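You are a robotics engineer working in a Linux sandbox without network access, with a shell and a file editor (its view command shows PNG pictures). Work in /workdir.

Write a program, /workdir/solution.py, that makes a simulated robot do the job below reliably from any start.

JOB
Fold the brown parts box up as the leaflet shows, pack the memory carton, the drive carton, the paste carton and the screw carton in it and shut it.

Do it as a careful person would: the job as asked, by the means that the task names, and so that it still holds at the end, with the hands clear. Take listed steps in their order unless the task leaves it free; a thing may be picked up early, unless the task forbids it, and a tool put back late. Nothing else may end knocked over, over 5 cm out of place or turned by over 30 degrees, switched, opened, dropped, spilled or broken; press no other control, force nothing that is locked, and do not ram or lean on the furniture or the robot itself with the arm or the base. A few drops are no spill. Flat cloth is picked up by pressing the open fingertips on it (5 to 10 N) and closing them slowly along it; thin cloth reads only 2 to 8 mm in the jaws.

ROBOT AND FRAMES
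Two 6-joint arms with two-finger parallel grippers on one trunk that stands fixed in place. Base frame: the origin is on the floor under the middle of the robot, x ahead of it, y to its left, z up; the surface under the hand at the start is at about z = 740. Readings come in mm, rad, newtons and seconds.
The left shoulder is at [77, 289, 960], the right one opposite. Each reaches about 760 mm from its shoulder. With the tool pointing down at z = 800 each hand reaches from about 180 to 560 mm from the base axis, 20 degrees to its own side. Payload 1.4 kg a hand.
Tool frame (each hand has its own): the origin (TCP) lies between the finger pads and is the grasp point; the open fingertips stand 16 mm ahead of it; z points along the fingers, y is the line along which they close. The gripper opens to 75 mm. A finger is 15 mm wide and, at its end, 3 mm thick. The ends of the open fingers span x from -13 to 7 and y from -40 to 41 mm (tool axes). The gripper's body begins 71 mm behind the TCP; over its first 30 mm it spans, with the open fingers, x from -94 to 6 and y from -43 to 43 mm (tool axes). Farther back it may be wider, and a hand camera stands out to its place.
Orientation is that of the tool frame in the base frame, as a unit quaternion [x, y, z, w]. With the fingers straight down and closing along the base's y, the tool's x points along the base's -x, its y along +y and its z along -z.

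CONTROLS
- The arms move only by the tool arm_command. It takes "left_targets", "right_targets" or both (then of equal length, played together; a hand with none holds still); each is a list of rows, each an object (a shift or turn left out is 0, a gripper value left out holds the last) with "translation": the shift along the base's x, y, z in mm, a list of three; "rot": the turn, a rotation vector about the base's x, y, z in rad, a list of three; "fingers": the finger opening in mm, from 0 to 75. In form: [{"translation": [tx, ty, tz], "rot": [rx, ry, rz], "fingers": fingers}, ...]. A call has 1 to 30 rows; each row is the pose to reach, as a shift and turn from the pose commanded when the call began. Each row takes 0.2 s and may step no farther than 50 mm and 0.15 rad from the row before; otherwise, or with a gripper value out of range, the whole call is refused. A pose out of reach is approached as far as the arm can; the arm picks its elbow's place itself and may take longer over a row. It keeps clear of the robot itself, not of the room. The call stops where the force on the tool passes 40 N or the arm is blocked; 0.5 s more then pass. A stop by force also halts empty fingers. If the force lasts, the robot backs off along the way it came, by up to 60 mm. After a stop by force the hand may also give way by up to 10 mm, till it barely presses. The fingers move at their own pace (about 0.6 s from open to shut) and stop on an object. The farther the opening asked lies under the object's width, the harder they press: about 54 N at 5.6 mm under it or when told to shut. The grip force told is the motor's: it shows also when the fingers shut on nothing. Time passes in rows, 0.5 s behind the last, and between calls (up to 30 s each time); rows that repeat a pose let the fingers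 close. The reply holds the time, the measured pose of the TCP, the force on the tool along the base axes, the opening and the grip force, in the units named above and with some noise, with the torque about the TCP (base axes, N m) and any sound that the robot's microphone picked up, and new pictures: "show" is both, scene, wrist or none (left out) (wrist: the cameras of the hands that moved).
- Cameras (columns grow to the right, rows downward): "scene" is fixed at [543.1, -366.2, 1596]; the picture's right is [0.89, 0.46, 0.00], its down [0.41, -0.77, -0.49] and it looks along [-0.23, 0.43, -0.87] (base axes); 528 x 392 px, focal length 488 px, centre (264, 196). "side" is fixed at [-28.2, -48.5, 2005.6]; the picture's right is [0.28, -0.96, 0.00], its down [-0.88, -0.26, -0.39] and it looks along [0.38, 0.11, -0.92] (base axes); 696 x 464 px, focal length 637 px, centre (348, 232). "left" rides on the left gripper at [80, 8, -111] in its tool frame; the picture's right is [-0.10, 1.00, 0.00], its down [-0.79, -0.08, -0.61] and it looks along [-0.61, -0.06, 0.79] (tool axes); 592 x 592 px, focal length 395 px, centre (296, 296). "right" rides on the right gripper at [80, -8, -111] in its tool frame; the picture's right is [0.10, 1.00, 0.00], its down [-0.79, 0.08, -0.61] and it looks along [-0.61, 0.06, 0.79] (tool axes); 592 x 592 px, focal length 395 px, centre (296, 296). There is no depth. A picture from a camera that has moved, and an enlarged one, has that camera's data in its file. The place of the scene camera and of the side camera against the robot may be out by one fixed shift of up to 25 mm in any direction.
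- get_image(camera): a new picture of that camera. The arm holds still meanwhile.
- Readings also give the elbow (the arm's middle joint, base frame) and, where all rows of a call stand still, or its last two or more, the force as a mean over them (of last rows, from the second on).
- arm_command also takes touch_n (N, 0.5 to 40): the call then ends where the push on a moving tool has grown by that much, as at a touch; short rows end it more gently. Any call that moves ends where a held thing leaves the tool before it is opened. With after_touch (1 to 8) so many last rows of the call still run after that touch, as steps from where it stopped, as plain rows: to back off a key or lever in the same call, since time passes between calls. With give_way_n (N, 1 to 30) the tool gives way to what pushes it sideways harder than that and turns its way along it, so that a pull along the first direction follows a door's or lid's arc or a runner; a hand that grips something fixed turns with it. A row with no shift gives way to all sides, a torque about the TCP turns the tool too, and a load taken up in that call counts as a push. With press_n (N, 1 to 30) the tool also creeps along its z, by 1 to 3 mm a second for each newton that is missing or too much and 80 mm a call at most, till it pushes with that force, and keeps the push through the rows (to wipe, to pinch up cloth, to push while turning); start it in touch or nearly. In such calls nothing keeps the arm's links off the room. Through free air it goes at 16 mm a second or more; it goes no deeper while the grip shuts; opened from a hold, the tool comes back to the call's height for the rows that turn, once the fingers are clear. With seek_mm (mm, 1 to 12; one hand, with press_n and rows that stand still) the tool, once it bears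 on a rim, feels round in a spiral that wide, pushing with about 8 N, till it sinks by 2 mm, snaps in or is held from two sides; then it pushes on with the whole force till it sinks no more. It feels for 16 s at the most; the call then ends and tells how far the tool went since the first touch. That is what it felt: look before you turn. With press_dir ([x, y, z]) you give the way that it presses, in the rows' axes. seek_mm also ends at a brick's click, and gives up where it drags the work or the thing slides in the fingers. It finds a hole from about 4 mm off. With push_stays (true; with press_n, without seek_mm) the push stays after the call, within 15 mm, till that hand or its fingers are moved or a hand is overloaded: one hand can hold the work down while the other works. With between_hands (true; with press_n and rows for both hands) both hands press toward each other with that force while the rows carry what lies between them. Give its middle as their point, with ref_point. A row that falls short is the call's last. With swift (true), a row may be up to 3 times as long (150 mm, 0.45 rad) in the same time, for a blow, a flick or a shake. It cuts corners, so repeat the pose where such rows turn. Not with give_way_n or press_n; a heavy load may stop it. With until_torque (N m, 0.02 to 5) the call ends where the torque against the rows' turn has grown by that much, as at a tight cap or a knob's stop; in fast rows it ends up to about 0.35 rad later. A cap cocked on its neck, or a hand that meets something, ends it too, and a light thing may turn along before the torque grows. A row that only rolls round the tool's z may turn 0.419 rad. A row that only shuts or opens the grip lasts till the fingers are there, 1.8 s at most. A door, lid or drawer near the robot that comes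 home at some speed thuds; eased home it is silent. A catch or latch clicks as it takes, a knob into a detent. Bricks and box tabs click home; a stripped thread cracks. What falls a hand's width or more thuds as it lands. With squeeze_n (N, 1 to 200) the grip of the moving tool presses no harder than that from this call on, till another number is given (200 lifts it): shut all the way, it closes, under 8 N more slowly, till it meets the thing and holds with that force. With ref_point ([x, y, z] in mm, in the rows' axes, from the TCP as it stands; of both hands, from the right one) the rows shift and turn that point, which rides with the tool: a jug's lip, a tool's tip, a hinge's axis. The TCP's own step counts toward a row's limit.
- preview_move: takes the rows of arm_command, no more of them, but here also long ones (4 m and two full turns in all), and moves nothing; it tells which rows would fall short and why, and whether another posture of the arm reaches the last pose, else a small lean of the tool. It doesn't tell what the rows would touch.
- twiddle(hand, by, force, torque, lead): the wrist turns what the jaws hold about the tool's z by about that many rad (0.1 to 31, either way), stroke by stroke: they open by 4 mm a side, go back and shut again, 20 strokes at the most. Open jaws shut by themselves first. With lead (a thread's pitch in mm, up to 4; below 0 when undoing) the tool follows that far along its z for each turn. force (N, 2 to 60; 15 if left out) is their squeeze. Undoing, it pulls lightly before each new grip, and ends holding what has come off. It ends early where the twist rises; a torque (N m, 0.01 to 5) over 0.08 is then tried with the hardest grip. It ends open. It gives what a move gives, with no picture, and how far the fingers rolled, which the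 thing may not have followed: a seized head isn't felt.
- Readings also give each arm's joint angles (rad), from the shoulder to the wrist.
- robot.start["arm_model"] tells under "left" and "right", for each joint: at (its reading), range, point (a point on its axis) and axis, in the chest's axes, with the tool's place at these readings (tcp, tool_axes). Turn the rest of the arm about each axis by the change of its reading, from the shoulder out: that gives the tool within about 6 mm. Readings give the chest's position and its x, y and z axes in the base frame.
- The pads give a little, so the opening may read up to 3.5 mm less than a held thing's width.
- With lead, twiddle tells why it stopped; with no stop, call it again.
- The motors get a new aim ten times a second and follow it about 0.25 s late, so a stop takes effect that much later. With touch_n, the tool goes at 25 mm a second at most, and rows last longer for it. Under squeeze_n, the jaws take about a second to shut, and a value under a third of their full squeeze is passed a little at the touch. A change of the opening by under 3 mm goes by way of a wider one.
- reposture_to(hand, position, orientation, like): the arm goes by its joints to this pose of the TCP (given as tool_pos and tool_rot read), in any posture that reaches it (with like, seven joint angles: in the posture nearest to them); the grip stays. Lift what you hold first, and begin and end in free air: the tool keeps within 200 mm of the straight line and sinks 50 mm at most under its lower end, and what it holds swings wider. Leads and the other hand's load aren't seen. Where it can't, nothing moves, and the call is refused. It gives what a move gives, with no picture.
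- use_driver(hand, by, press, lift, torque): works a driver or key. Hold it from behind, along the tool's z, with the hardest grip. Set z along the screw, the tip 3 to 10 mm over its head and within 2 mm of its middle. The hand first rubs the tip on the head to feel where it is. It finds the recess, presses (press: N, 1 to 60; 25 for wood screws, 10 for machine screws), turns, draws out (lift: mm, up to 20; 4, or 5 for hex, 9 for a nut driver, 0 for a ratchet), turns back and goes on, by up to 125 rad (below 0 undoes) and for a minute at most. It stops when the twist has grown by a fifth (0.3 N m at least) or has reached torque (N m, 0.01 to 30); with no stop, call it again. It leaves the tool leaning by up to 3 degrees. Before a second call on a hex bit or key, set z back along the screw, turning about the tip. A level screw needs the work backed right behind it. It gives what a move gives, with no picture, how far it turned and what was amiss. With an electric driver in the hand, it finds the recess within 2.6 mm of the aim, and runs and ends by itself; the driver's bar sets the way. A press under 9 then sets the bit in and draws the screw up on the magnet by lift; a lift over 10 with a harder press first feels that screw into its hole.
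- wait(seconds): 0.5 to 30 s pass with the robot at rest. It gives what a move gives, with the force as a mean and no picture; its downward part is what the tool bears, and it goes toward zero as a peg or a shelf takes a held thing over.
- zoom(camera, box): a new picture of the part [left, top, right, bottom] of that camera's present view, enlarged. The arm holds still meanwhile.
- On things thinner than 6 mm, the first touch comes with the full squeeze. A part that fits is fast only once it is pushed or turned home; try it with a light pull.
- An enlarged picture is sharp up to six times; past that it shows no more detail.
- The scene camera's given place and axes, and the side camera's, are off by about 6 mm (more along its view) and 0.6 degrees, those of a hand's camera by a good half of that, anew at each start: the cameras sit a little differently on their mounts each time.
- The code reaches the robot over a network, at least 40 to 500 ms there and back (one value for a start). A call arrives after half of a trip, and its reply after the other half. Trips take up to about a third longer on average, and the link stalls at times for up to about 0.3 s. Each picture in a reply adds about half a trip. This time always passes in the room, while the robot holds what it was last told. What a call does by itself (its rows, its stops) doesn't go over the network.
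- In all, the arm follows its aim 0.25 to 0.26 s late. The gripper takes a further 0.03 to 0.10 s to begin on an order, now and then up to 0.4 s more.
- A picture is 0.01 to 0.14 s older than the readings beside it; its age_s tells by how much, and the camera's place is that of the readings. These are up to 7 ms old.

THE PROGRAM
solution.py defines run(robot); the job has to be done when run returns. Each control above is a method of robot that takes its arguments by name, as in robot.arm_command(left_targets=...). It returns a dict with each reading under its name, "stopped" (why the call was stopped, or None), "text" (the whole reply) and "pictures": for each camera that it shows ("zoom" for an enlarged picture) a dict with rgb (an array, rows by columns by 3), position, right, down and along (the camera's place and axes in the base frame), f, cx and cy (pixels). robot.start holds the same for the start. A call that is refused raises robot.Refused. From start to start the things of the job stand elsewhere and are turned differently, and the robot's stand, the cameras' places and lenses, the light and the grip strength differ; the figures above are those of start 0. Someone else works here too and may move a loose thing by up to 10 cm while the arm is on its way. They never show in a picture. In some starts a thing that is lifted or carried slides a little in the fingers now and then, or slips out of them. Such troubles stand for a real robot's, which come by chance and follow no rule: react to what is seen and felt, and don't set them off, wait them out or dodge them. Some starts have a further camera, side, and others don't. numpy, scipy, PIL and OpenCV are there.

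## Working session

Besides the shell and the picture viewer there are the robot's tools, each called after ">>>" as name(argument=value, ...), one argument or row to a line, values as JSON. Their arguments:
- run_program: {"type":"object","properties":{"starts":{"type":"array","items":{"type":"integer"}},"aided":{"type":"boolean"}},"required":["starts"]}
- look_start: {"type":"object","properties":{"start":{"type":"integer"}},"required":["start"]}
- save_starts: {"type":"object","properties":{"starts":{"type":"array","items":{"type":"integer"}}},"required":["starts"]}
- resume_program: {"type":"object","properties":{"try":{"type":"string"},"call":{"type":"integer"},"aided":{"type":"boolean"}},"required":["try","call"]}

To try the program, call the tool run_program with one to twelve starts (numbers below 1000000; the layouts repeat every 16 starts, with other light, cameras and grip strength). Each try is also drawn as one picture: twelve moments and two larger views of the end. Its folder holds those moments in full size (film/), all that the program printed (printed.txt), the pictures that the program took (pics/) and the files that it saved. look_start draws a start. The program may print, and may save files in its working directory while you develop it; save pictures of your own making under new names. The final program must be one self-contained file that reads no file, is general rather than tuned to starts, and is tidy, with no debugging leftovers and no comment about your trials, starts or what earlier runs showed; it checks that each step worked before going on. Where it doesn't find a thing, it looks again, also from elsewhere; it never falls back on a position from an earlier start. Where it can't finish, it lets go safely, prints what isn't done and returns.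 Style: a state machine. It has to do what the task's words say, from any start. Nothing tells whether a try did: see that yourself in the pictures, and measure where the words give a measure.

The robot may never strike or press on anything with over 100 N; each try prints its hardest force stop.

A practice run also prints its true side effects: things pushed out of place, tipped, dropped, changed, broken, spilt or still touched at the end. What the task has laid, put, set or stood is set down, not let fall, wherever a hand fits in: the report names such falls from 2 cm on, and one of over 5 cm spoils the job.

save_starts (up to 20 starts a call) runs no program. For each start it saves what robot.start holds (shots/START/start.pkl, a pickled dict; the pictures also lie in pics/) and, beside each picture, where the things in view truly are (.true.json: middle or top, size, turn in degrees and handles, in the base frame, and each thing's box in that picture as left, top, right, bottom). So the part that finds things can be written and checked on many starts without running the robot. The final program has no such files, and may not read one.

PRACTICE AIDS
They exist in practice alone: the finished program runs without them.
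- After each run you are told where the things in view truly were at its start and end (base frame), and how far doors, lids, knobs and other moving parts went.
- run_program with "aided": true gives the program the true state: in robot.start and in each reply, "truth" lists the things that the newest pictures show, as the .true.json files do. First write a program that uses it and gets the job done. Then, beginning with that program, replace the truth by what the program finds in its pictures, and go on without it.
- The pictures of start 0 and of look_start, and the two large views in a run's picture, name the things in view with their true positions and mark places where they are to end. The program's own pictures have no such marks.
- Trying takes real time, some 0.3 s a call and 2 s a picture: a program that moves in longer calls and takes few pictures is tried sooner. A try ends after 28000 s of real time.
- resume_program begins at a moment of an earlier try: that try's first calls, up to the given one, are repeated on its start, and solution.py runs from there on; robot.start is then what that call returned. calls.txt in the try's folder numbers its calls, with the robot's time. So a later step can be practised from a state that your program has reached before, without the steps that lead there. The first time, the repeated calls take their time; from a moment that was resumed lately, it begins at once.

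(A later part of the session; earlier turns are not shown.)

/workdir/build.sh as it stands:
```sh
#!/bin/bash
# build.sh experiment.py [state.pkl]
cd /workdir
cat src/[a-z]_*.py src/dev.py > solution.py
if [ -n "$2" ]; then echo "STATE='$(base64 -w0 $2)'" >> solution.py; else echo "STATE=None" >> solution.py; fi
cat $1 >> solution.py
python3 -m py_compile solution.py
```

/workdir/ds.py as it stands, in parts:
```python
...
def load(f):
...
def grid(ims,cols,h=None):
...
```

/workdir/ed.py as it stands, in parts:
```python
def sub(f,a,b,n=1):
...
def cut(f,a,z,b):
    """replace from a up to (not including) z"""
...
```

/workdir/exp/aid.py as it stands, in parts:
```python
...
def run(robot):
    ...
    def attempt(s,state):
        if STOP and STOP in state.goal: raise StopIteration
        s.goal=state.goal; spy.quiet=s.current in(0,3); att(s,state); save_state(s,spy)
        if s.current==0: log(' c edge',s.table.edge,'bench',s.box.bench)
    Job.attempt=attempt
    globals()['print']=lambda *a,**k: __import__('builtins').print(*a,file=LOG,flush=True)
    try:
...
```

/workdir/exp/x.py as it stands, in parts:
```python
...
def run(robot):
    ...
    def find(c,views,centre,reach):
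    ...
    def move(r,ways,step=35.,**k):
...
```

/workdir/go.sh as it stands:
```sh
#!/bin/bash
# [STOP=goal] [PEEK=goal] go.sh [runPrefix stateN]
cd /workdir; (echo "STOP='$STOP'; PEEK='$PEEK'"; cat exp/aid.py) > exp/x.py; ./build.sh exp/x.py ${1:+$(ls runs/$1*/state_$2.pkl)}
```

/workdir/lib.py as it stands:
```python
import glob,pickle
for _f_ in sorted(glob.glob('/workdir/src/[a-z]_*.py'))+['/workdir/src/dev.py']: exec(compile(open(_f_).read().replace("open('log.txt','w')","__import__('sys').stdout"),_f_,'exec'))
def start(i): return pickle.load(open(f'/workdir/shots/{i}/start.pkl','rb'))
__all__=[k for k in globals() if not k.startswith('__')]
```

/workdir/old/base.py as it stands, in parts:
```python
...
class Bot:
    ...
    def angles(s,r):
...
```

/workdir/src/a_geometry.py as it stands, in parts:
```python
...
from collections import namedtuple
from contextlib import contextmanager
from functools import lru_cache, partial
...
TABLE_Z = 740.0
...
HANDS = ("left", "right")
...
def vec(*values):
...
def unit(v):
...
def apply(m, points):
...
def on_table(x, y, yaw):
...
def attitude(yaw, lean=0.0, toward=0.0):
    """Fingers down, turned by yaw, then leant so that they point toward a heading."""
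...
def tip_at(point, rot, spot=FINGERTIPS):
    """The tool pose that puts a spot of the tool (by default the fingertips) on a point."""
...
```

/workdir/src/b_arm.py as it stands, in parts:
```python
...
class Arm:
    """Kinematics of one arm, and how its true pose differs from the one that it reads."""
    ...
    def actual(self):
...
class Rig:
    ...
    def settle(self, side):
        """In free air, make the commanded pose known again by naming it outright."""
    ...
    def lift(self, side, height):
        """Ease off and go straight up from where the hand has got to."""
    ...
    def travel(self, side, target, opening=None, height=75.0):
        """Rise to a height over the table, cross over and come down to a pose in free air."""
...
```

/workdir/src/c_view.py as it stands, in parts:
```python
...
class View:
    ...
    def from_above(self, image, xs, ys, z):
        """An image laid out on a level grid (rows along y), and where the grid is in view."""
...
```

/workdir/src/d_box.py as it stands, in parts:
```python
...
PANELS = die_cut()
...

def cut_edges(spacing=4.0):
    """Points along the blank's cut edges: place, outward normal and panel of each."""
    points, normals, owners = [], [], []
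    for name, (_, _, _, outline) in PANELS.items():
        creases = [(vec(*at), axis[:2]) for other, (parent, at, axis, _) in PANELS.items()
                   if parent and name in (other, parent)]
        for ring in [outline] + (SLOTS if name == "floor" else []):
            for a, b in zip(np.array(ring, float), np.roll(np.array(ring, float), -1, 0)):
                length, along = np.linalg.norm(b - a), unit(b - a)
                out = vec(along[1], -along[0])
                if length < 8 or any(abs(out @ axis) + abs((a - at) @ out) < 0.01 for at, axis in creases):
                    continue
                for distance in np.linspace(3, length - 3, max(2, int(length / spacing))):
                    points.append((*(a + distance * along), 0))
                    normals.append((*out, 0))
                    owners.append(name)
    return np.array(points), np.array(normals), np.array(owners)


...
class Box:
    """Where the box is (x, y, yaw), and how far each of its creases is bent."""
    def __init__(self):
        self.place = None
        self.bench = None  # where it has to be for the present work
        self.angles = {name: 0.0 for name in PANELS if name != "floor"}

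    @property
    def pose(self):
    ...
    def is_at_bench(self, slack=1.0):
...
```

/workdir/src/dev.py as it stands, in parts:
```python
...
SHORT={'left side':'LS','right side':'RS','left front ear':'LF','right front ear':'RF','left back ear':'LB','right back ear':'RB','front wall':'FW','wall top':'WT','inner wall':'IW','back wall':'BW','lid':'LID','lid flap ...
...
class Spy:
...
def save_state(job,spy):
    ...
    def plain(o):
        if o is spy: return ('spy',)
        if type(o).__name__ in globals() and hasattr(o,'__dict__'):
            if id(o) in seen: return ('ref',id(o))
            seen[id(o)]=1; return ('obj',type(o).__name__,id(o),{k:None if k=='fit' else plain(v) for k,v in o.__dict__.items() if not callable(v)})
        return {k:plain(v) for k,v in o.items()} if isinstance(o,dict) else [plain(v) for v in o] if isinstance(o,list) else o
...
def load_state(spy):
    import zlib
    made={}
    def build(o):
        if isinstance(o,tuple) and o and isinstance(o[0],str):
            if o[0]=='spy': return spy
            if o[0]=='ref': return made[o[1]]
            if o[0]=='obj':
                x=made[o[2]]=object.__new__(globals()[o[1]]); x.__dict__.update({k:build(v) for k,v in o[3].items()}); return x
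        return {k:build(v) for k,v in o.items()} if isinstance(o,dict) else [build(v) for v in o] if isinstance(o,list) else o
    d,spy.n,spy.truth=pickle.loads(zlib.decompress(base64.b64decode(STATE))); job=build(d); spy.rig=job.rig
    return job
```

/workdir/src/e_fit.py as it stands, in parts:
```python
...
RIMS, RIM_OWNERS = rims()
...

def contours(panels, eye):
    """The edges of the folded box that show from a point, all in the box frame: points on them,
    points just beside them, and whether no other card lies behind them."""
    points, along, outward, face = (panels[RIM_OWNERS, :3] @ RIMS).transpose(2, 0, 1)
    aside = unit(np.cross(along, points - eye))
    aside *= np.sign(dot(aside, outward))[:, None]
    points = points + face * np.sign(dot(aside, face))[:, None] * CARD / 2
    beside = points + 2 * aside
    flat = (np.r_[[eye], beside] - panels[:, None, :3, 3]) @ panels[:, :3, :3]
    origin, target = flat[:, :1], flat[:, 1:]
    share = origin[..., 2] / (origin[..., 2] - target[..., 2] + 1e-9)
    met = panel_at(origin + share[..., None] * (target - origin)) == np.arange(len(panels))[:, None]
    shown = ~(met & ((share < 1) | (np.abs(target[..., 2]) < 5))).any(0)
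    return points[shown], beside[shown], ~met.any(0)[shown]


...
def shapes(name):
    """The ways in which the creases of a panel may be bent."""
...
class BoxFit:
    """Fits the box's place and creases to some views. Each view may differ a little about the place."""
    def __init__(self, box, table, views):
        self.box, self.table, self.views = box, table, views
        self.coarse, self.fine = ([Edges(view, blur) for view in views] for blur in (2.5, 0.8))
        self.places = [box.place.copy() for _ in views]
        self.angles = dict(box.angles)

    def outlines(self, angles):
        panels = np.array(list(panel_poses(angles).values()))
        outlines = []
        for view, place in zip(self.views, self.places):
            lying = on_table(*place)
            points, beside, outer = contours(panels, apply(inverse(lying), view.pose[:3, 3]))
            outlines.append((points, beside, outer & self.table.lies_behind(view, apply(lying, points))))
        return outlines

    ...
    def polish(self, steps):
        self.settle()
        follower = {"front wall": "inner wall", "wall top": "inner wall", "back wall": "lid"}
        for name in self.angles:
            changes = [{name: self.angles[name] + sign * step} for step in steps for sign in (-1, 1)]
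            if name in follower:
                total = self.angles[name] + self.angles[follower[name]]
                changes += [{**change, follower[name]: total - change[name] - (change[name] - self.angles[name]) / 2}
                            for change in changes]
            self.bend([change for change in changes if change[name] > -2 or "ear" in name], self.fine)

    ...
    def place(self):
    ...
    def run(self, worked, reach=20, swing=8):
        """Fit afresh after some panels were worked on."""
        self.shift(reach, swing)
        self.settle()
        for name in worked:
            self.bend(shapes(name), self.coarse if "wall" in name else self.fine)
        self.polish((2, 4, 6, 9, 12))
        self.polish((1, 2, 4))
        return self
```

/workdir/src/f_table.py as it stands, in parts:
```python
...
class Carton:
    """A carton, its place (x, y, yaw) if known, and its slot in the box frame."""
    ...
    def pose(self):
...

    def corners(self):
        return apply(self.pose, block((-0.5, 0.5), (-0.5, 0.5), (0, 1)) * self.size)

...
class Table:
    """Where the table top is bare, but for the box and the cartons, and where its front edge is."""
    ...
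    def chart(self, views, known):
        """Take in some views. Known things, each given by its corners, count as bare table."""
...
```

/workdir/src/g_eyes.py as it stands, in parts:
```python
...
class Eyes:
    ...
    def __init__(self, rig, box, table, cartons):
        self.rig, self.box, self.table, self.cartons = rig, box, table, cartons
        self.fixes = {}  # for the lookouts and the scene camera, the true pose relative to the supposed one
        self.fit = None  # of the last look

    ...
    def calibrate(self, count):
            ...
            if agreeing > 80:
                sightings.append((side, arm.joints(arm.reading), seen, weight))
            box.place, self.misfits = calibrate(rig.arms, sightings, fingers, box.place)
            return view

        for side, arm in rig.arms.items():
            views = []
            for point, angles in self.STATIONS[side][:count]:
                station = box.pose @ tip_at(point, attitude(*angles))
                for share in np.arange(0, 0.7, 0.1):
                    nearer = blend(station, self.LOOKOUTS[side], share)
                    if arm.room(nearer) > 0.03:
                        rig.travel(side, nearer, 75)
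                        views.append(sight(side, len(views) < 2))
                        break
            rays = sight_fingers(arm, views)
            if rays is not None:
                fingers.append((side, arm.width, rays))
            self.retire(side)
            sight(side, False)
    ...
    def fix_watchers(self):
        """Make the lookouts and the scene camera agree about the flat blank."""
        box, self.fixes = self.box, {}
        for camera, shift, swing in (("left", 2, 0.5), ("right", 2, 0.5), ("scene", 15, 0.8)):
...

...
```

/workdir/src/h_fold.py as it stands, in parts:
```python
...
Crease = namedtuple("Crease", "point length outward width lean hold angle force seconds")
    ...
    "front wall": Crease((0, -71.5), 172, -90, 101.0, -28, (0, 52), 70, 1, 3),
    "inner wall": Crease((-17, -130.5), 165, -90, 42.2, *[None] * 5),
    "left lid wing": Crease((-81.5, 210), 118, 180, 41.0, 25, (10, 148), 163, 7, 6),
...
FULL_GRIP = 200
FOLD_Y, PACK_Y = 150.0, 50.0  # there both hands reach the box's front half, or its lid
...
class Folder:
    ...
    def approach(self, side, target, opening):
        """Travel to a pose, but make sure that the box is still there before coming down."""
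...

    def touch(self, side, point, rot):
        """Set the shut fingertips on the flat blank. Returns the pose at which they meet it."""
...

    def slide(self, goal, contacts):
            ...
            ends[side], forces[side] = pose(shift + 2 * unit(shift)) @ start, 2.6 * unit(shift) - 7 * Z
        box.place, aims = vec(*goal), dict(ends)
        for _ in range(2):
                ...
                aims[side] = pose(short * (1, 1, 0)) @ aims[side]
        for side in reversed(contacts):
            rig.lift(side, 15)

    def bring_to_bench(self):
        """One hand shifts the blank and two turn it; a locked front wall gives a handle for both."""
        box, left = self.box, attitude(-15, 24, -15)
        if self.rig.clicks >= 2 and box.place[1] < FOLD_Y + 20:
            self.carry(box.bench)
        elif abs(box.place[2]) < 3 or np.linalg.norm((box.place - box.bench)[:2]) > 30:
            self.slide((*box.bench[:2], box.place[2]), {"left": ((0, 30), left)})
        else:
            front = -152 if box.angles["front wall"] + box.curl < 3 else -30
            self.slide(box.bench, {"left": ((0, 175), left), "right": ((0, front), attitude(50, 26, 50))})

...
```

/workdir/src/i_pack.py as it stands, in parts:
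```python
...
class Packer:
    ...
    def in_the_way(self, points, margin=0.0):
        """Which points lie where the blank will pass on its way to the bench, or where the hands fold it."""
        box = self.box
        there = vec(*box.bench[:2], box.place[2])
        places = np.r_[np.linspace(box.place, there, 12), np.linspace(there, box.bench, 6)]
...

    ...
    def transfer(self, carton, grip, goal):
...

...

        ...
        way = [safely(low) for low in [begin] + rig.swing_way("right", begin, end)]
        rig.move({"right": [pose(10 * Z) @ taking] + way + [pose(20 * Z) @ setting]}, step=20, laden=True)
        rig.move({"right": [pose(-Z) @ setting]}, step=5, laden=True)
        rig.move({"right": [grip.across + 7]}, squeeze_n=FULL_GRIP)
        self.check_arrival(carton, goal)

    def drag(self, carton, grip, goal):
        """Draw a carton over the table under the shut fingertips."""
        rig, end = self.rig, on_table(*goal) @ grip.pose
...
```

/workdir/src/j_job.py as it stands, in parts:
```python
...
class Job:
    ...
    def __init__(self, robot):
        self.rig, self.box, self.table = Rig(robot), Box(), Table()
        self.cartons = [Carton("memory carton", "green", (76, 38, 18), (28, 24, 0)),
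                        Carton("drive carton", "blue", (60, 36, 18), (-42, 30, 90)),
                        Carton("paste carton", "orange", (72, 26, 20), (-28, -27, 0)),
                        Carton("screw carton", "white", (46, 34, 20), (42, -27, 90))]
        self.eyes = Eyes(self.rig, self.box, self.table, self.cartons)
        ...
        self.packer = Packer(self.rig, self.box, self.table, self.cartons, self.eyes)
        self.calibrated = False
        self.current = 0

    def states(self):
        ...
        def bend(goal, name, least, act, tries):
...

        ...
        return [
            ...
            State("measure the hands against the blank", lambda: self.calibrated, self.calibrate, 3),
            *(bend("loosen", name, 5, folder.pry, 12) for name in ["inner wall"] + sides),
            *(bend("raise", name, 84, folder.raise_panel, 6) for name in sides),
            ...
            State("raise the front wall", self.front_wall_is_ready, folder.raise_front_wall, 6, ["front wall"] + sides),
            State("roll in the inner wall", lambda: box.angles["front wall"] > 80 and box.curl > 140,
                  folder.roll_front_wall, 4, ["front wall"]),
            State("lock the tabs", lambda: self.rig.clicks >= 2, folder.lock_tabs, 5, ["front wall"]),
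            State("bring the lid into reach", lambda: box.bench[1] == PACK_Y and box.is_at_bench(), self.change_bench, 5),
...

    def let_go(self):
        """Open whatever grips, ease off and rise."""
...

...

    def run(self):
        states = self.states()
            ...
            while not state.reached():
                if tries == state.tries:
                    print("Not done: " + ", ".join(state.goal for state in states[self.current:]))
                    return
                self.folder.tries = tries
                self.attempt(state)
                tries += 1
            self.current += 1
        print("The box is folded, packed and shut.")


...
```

```bash
cd /workdir && python3 - <<'E'
from ed import *
# --- only loosened creases are fitted; the place comes first from the panels that were left alone
sub('d_','''        self.angles = {name: 0.0 for name in PANELS if name != "floor"}
''','''        self.angles = {name: 0.0 for name in PANELS if name != "floor"}
        self.loose = set()  # the panels that may have moved since they lay flat
''')
sub('d_','''def cut_edges(''','''def borne_by(name):
    """A panel and all those that hang on it."""
    return [name] + [other for child, panel in PANELS.items() if panel[0] == name for other in borne_by(child)]


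def cut_edges(''')
sub('e_','''def contours(panels, eye):
    """The edges of the folded box that show from a point, all in the box frame: points on them,
    points just beside them, and whether no other card lies behind them."""''','''def contours(panels, eye, left_out):
    """The edges of the folded box that show from a point, all in the box frame: points on them,
    points just beside them, and whether no other card lies behind them."""''')
sub('e_','''    return points[shown], beside[shown]''','''    shown &= np.array([name not in left_out for name in PANELS])[RIM_OWNERS]
    return points[shown], beside[shown]''')
sub('e_','''        self.angles = dict(box.angles)

''','''        self.angles = dict(box.angles)
        self.unknown = set()  # panels that are left out for now

''')
sub('e_','view.pose[:3, 3]))\n','view.pose[:3, 3]), self.unknown)\n')
sub('e_','''        for name in self.angles:
            changes''','''        for name in filter(self.box.loose.__contains__, PANELS):
            changes''')
sub('e_','''            if name in follower:''','''            if follower.get(name) in self.box.loose:''')
sub('e_','''if change[name] > -2 or "ear" in name]''','''if min(change.values()) > -2 or "ear" in name]''')
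cut('e_','''        self.shift(reach, swing)
        self.settle()''','''        self.polish((2, 4''','''        self.unknown = {other for name in worked for other in borne_by(name)}
        self.shift(reach, swing)
        self.settle()
        self.unknown = set()
        for name in worked:
            self.box.loose.update(shapes(name)[0])
            self.bend(shapes(name), self.coarse if name.endswith("wall") else self.fine)
''')
# --- eyes
sub('g_','''        self.fixes = {}  # for the lookouts and the scene camera, the true pose relative to the supposed one''','''        # For the lookouts and the scene camera, the true pose relative to the supposed one.
        self.fixes = {side: np.eye(4) for side in HANDS}''')
sub('g_','''        box, self.fixes = self.box, {}''','''        box, self.fixes = self.box, {side: np.eye(4) for side in HANDS}''')
sub('g_','''                station = box.pose @ tip_at(point, attitude(*angles))
''','''                station = box.pose @ tip_at(point, attitude(*angles))
                if side == "right":
                    station[1, 3] -= max(0.0, box.place[1] - FOLD_Y - 10)
''')
# --- pry at the wall top's crease
sub('h_','''    "inner wall": Crease((-17, -130.5), 165, -90, 42.2, *[None] * 5),''','''    "wall top": Crease((-17, -123.0), 165, -90, 49.7, *[None] * 5),''')
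sub('j_','["inner wall"] + sides','["wall top"] + sides')
cut('h_','''    def touch(self''','''        box.place, aims''','''    def touch(self, side, point, shift):
        """Set the shut fingertips on the flat blank so that they trail the wrist in a shift; leading,
        they would jam. Returns the pose at which they meet the card."""
        arm, point = self.rig.arms[side], apply(self.box.pose, (*point, 0))

        def merit(tool):
            room = min(arm.room(pose(offset) @ tool) for offset in (20 * Z, 20 * Z + shift + 25 * unit(shift)))
            return 3 * min(room, 0.15) + min(unit(apply(tool, -Arm.HAND) - point) @ unit(shift), 0.03)

        tool = max((tip_at(point, attitude(yaw, lean, yaw)) for lean in (26, 0)
                    for yaw in {"left": (-15, -55, 25), "right": (50, 95, 10)}[side]), key=merit)
        self.approach(side, pose(14 * Z) @ tool, 0)
        self.rig.move({side: [pose(-Z) @ tool]}, step=5)
        return arm.actual

    def slide(self, goal, points):
        """Slide the blank to a place under the fingertips, set at a point for each hand."""
        rig, box = self.rig, self.box
        ends, forces = {}, {}
        for side, point in points.items():
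            shift = apply(on_table(*goal) - box.pose, (*point, 0))
            ends[side] = pose(shift + 4 * unit(shift)) @ self.touch(side, point, shift)
            forces[side] = 2.6 * unit(shift) - 7 * Z
''')
sub('h_','reversed(contacts)','reversed(points)')
sub('h_','''        box, left = self.box, attitude(-15, 24, -15)
''','''        box = self.box
''')
sub('h_','{"left": ((0, 30), left)}','{"left": (0, 30)}')
sub('h_','{"left": ((0, 175), left), "right": ((0, front), attitude(50, 26, 50))}','{"left": (0, 175), "right": (0, front)}')
E
cat > tfit.py <<'E'
"""replay the looks of runs: tfit.py '072*'"""
from ds import *
import sys
def _f(v): return '('+','.join(f'{x:.1f}' for x in v)+')'
def go(r):
    out=[]; n=0; box=None; T=0; last={}
    for f in sorted(glob.glob(r+'/d_*_box.pkl')):
        d=load(f); t=Table(); t.edge=d['edge']
        if d['place'] is None: return ''
        if box is None: box=Box(); box.angles=d['before'][1]; box.loose={k for k,v in box.angles.items() if v}
        box.place=d['before'][0].copy()
        if 'HOOK' in globals(): HOOK(box,d)
        t0=time.time(); F=BoxFit(box,t,[d['views'][i] for i in USE if i<len(d['views'])]).run(d['worked']); T+=time.time()-t0
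        box.angles=F.angles; e=F.place-d['place']; n+=1
        bad={k:(F.angles[k],v) for k,v in d['angles'].items() if k in d['fresh'] and abs(F.angles[k]-v)>(2.5 if k in d['worked'] else 4)}
        new=[f"{SHORT[k]}{a:.0f}/{v:.0f}" for k,(a,v) in bad.items() if k not in last or abs(last[k][0]-a)+abs(last[k][1]-v)>3]; last.update(bad)
        if new or abs(e).max()>2 or F.quality<.35: out.append(f"{f[-11:-8]}"+f" q{F.quality:.2f}"*int(F.quality<.35)+f" {_f(e) if abs(e).max()>2 else ''}"+','.join(new))
    return r[5:]+f' n={n} t={T:.0f} '+' | '.join(out) if n else ''
USE=eval(sys.argv[2]) if len(sys.argv)>2 else (0,1,2)
if __name__=='__main__':
    import multiprocessing as M; cv2.setNumThreads(1)
    for s in M.Pool(2).imap(go,sorted(glob.glob('runs/'+sys.argv[1]))):
        if s: print(s)
E
export OMP_NUM_THREADS=1; python3 tfit.py '072*'; python3 dry.py "[((430,150,0),3),((395,150,0),14)]"
```

```text
072_start35 n=20 t=24 135 IW20/17 | 168 LB-3/0 | 251 RB88/91 | 267 LF92/88 | 305 WT6/-0,IW16/21 | 333 IW72/78 | 385 WT34/29
072_start37 n=21 t=25 283 LF94/90 | 321 IW9/18 | 354 WT38/32,IW62/76
072_start38 n=25 t=29 224 LS18/13 | 256 (0.3,-2.2,0.1) | 274 (1.2,-2.3,-0.0) | 306 (-0.3,-2.1,0.1) | 322 (0.2,-2.3,0.1) | 378 WT5/-0
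072_start46 n=9 t=2 073 q-0.17 (6.2,5.2,-7.6) | 090 q-0.17 (5.6,6.5,-7.8) | 107 q-0.18 (5.8,5.8,-7.5) | 124 q-0.12 (3.3,3.1,-5.7) | 141 q-0.02 (2.9,1.7,-3.0) | 158 q0.04 (1.1,0.0,-2.1) | 175 q0.14 Traceback (most recent call last):
  File "/workdir/dry.py", line 43, in <module>
    for p,s in eval(sys.argv[1]) if len(sys.argv)>1 else (((395,160,0),0),((435,160,0),0)): go(p,s)
                                                                                            ~~^^^^^
  File "/workdir/dry.py", line 31, in go
    for n in ('inner wall','left side','right side'): do('pry '+n,lambda:f.pry(n),**{n:10})
                                                      ~~^^^^^^^^^^^^^^^^^^^^^^^^^^^^^^^^^^^
  File "/workdir/dry.py", line 27, in do
    try: act(); eyes.retire('right'); eyes.retire('left')
         ~~~^^
  File "/workdir/dry.py", line 31, in <lambda>
    for n in ('inner wall','left side','right side'): do('pry '+n,lambda:f.pry(n),**{n:10})
                                                                         ~~~~~^^^
  File "/workdir/src/h_fold.py", line 123, in pry
    rig, arm, crease = self.rig, self.rig.arms["left"], CREASES[name]
                                                        ~~~~~~~^^^^^^
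KeyError: 'inner wall'
```

```bash
cd /workdir && sed -i "s/('inner wall','left side'/('wall top','left side'/" dry.py; export OMP_NUM_THREADS=1; GAPS=1 python3 dry.py "[((430,150,0),3),((395,150,0),14)]"; grep -h "^ c" runs/072_start{37,38,46}/log.txt; cat > ttab.py <<'E'
from ds import *
import sys
ims=[]
for f in sorted(glob.glob(f'runs/{sys.argv[1]}*/d_00*_table.pkl')):
    d=load(f); V=d['views']; C=[Carton("memory carton","green",(76,38,18),0),Carton("drive carton","blue",(60,36,18),0),Carton("paste carton","orange",(72,26,20),0),Carton("screw carton","white",(46,34,20),0)]
    for c in C: c.find(V,vec(510,-80),310)
    b=Box(); b.place=d['place']; tb=Table()
    tb.chart(V,[c.corners() for c in C if c.place is not None]+[apply(b.pose,c) for c in b.corners().values()])
    xs,ys=np.arange(160,880,4/3),np.arange(-420,300,4/3); im=np.zeros((len(ys),len(xs),3),np.uint8)
    for v in V[::-1]: a,s=v.from_above(v.rgb,xs,ys,740); im[s]=a[s][:,::-1]
    for k,col in ((0,(0,255,0)),(1,(0,0,255))): cv2.drawContours(im,cv2.findContours(cv2.resize((tb.distances[...,k]>0).astype(np.uint8),im.shape[1::-1]),1,1)[0],-1,col,1)
    ims.append(np.ascontiguousarray(im.transpose(1,0,2)[::-1,::-1]))
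grid(ims,int(sys.argv[2]),int(sys.argv[3]))
E
python3 ttab.py 072 4 480
```

```text
(430, 150, 0) 3 calls 282 rows 2223
    FW (39, 'body', 'f2') room 0.174 low 47
    roll (27, 'f1', 'f2') room 0.383 low 47
    BW (41, 'f1', 'j5') room 0.111 low 38
    shut (31, 'f1', 'body') room 0.11 low 57
(395, 150, 0) 14 calls 282 rows 2202
    start (85, 'f1', 'body') room -0.005 low 295
    right front ear (37, 'body', 'cam') room 0.269 low 49
    FW (36, 'body', 'f2') room 0.183 low 51
    roll (30, 'f1', 'body') room 0.358 low 51
    shut (21, 'f1', 'body') room 0.185 low 53
 c#40 memor (657,-132,142) 0.5  true (658,-131,749,-38,0)
 c#40 drive (456,-111,174) 0.6  true (455,-109,749,174,0)
 c#40 paste (390,-38,144) 0.5  true (392,-31,750,144,0)
 c#40 screw (554,-119,126) 0.5  true (551,-116,750,126,0)
 c edge 300.0 bench [436. 150.   0.]
 c#44 transfer paste to (371,-70,0) y-0 l10
 c#46 paste (390,-32,146) 0.8  true (392,-31,750,144,0)
 c#55 paste (371,-66,178) 0.6  true (370,-65,750,-1,0)
 c#40 memor (577,-9,96) 0.5  true (578,-2,749,-85,0)
 c#40 drive (429,-107,44) 0.3  true (429,-104,749,42,0)
 c#40 paste (676,-54,171) 0.6  true (681,-44,750,170,0)
 c#40 screw (701,-167,10) 0.4  true (702,-162,750,10,0)
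 c edge 344.0 bench [436. 150.   0.]
 c#44 drag memor to (511,-120,96) y34 l25
 c#46 memor (577,-11,96) 0.8  true (578,-2,749,-85,0)
 c#53 memor (509,-113,96) 0.6  true (510,-108,749,-85,0)
 c#40 memor (358,-151,112) 0.6  true (365,-139,749,-69,0)
 c#40 drive (459,-166,38) 0.5  true (461,-161,749,-144,0)
 c#40 paste (648,-94,26) 0.6  true (653,-88,750,-156,0)
 c#40 screw (564,-111,168) 0.5  true (567,-104,750,167,0)
 c edge 244.0 bench [389. 150.   0.]
```

View /workdir/pics/m.png

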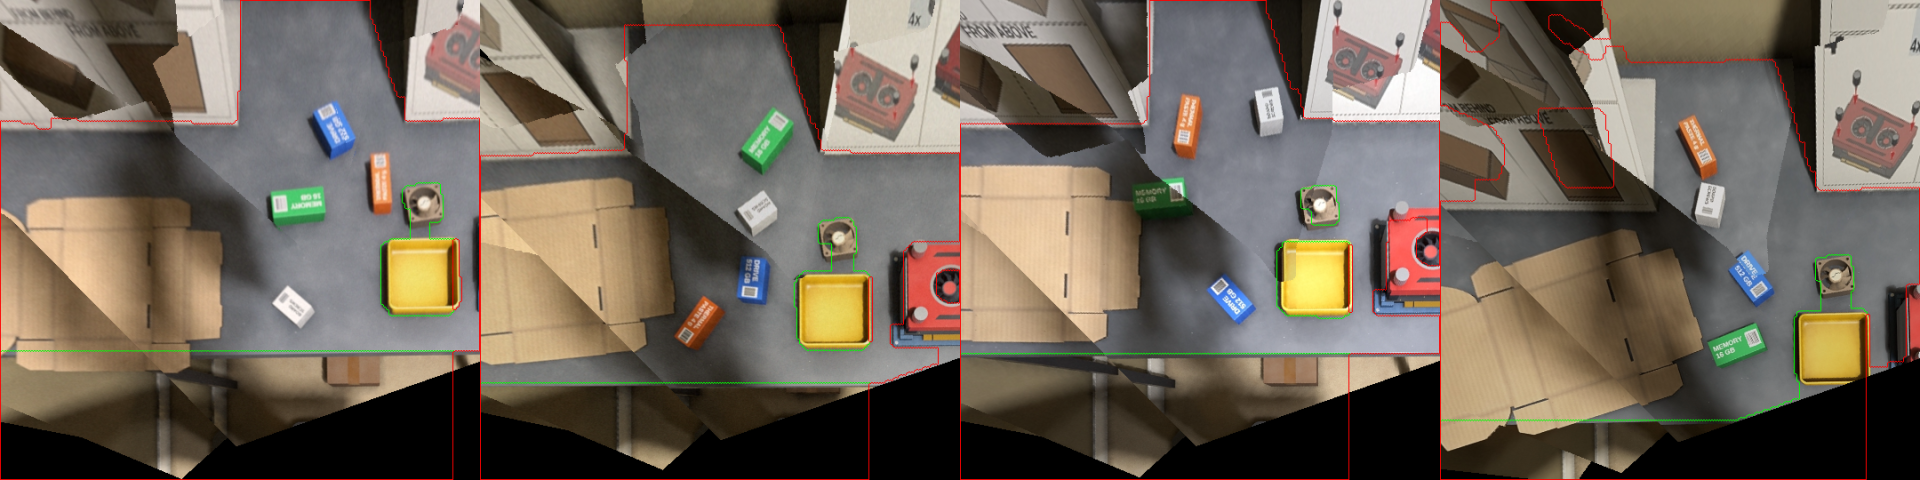

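```bash
cd /workdir && python3 - <<'E'
from ed import *
sub('a_','import contextmanager','import contextmanager, suppress')
cut('j_','''    def let_go(self):''','''    def run(self):''','''    def tabs_are_locked(self):
        if self.rig.clicks >= 2 and self.front_wall_is_rolled():
            self.box.lock()
        return self.box.locked

    def let_go(self):
        """Open whatever grips, ease off and rise."""
        for side in HANDS[::-1]:
            arm = self.rig.arms[side]
            with suppress(*self.mishaps):
                if arm.width > arm.opening + 1.5:
                    self.rig.move({side: [(arm.actual, min(75, arm.width + 12))]}, rest=2, squeeze_n=FULL_GRIP)
                if arm.actual[2, 3] < TABLE_Z + 130:
                    self.rig.lift(side, 15)

    def guarded(self, state, action):
        """Do something. If it goes wrong, say so and let go."""
        try:
            action()
        except self.mishaps as mishap:
            print(f"While trying to {state.goal}: {mishap}")
            self.let_go()
            return False
        return True

    def attempt(self, state):
        """Act, and look at what came of it. Returns whether the look could be had."""
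        astray = state.panels and not self.box.is_at_bench(2.2)
        self.guarded(state, self.folder.bring_to_bench if astray else state.act)
        return any(self.guarded(state, partial(self.eyes.look, state.panels)) for _ in range(3))

''')
sub('j_','''                if tries == state.tries:
                    print("Not done: " + ", ".join(state.goal for state in states[self.current:]))
                    return
                self.folder.tries = tries
                self.attempt(state)
''','''                self.folder.tries = tries
                if tries == state.tries or not self.attempt(state):
                    print("Not done: " + ", ".join(state.goal for state in states[self.current:]))
                    return
''')
sub('j_','''lambda: box.angles["front wall"] > 80 and box.curl > 140,
                  folder.roll''','''self.front_wall_is_rolled, folder.roll''')
sub('j_','lambda: self.rig.clicks >= 2, folder','self.tabs_are_locked, folder')
sub('j_','''    def tabs_are_locked''','''    def front_wall_is_rolled(self):
        return self.box.angles["front wall"] > 80 and self.box.curl > 140

    def tabs_are_locked''')
sub('j_','''        self.calibrated = False
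''','''        self.mishaps = Trouble, robot.Refused
        self.calibrated = False
''')
sub('d_','''since they lay flat
''','''since they lay flat
        self.locked = False
''')
sub('d_','''    def corners(self):''','''    def lock(self):
        """With the tabs in their slots, the front wall and the sides can't move any more."""
        fixed = {name: 90.0 for name in PANELS if "front" in name or "side" in name}
        fixed.update({"wall top": 81.0, "inner wall": 98.0})
        self.angles.update(fixed)
        self.loose -= set(fixed)
        self.locked = True

    def corners(self):''')
sub('h_','if self.rig.clicks >= 2 and box','if box.locked and box')
sub('i_','''        rig.move({"right": [pose(10 * Z) @ taking] + way + [pose(20 * Z) @ setting]}, step=20, laden=True)
''','''        try:
            rig.move({"right": [pose(10 * Z) @ taking] + way + [pose(20 * Z) @ setting]}, step=20, laden=True)
        except Trouble:
            if self.arm.width > grip.across - 5:
                rig.travel("right", taking, height=80)
            raise
''')
sub('dev',"None if k=='fit' else","None if k in('fit','mishaps') else")
sub('dev',"job=build(d); spy.rig=job.rig","job=build(d); spy.rig=job.rig; job.mishaps=Trouble,spy.Refused")
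sub('exp/aid.py',"att(s,state); save_state(s,spy)","r=att(s,state); save_state(s,spy)")
sub('exp/aid.py',"'bench',s.box.bench)\n","'bench',s.box.bench)\n        return r\n")
E
./go.sh
```

```text
(no output)
```

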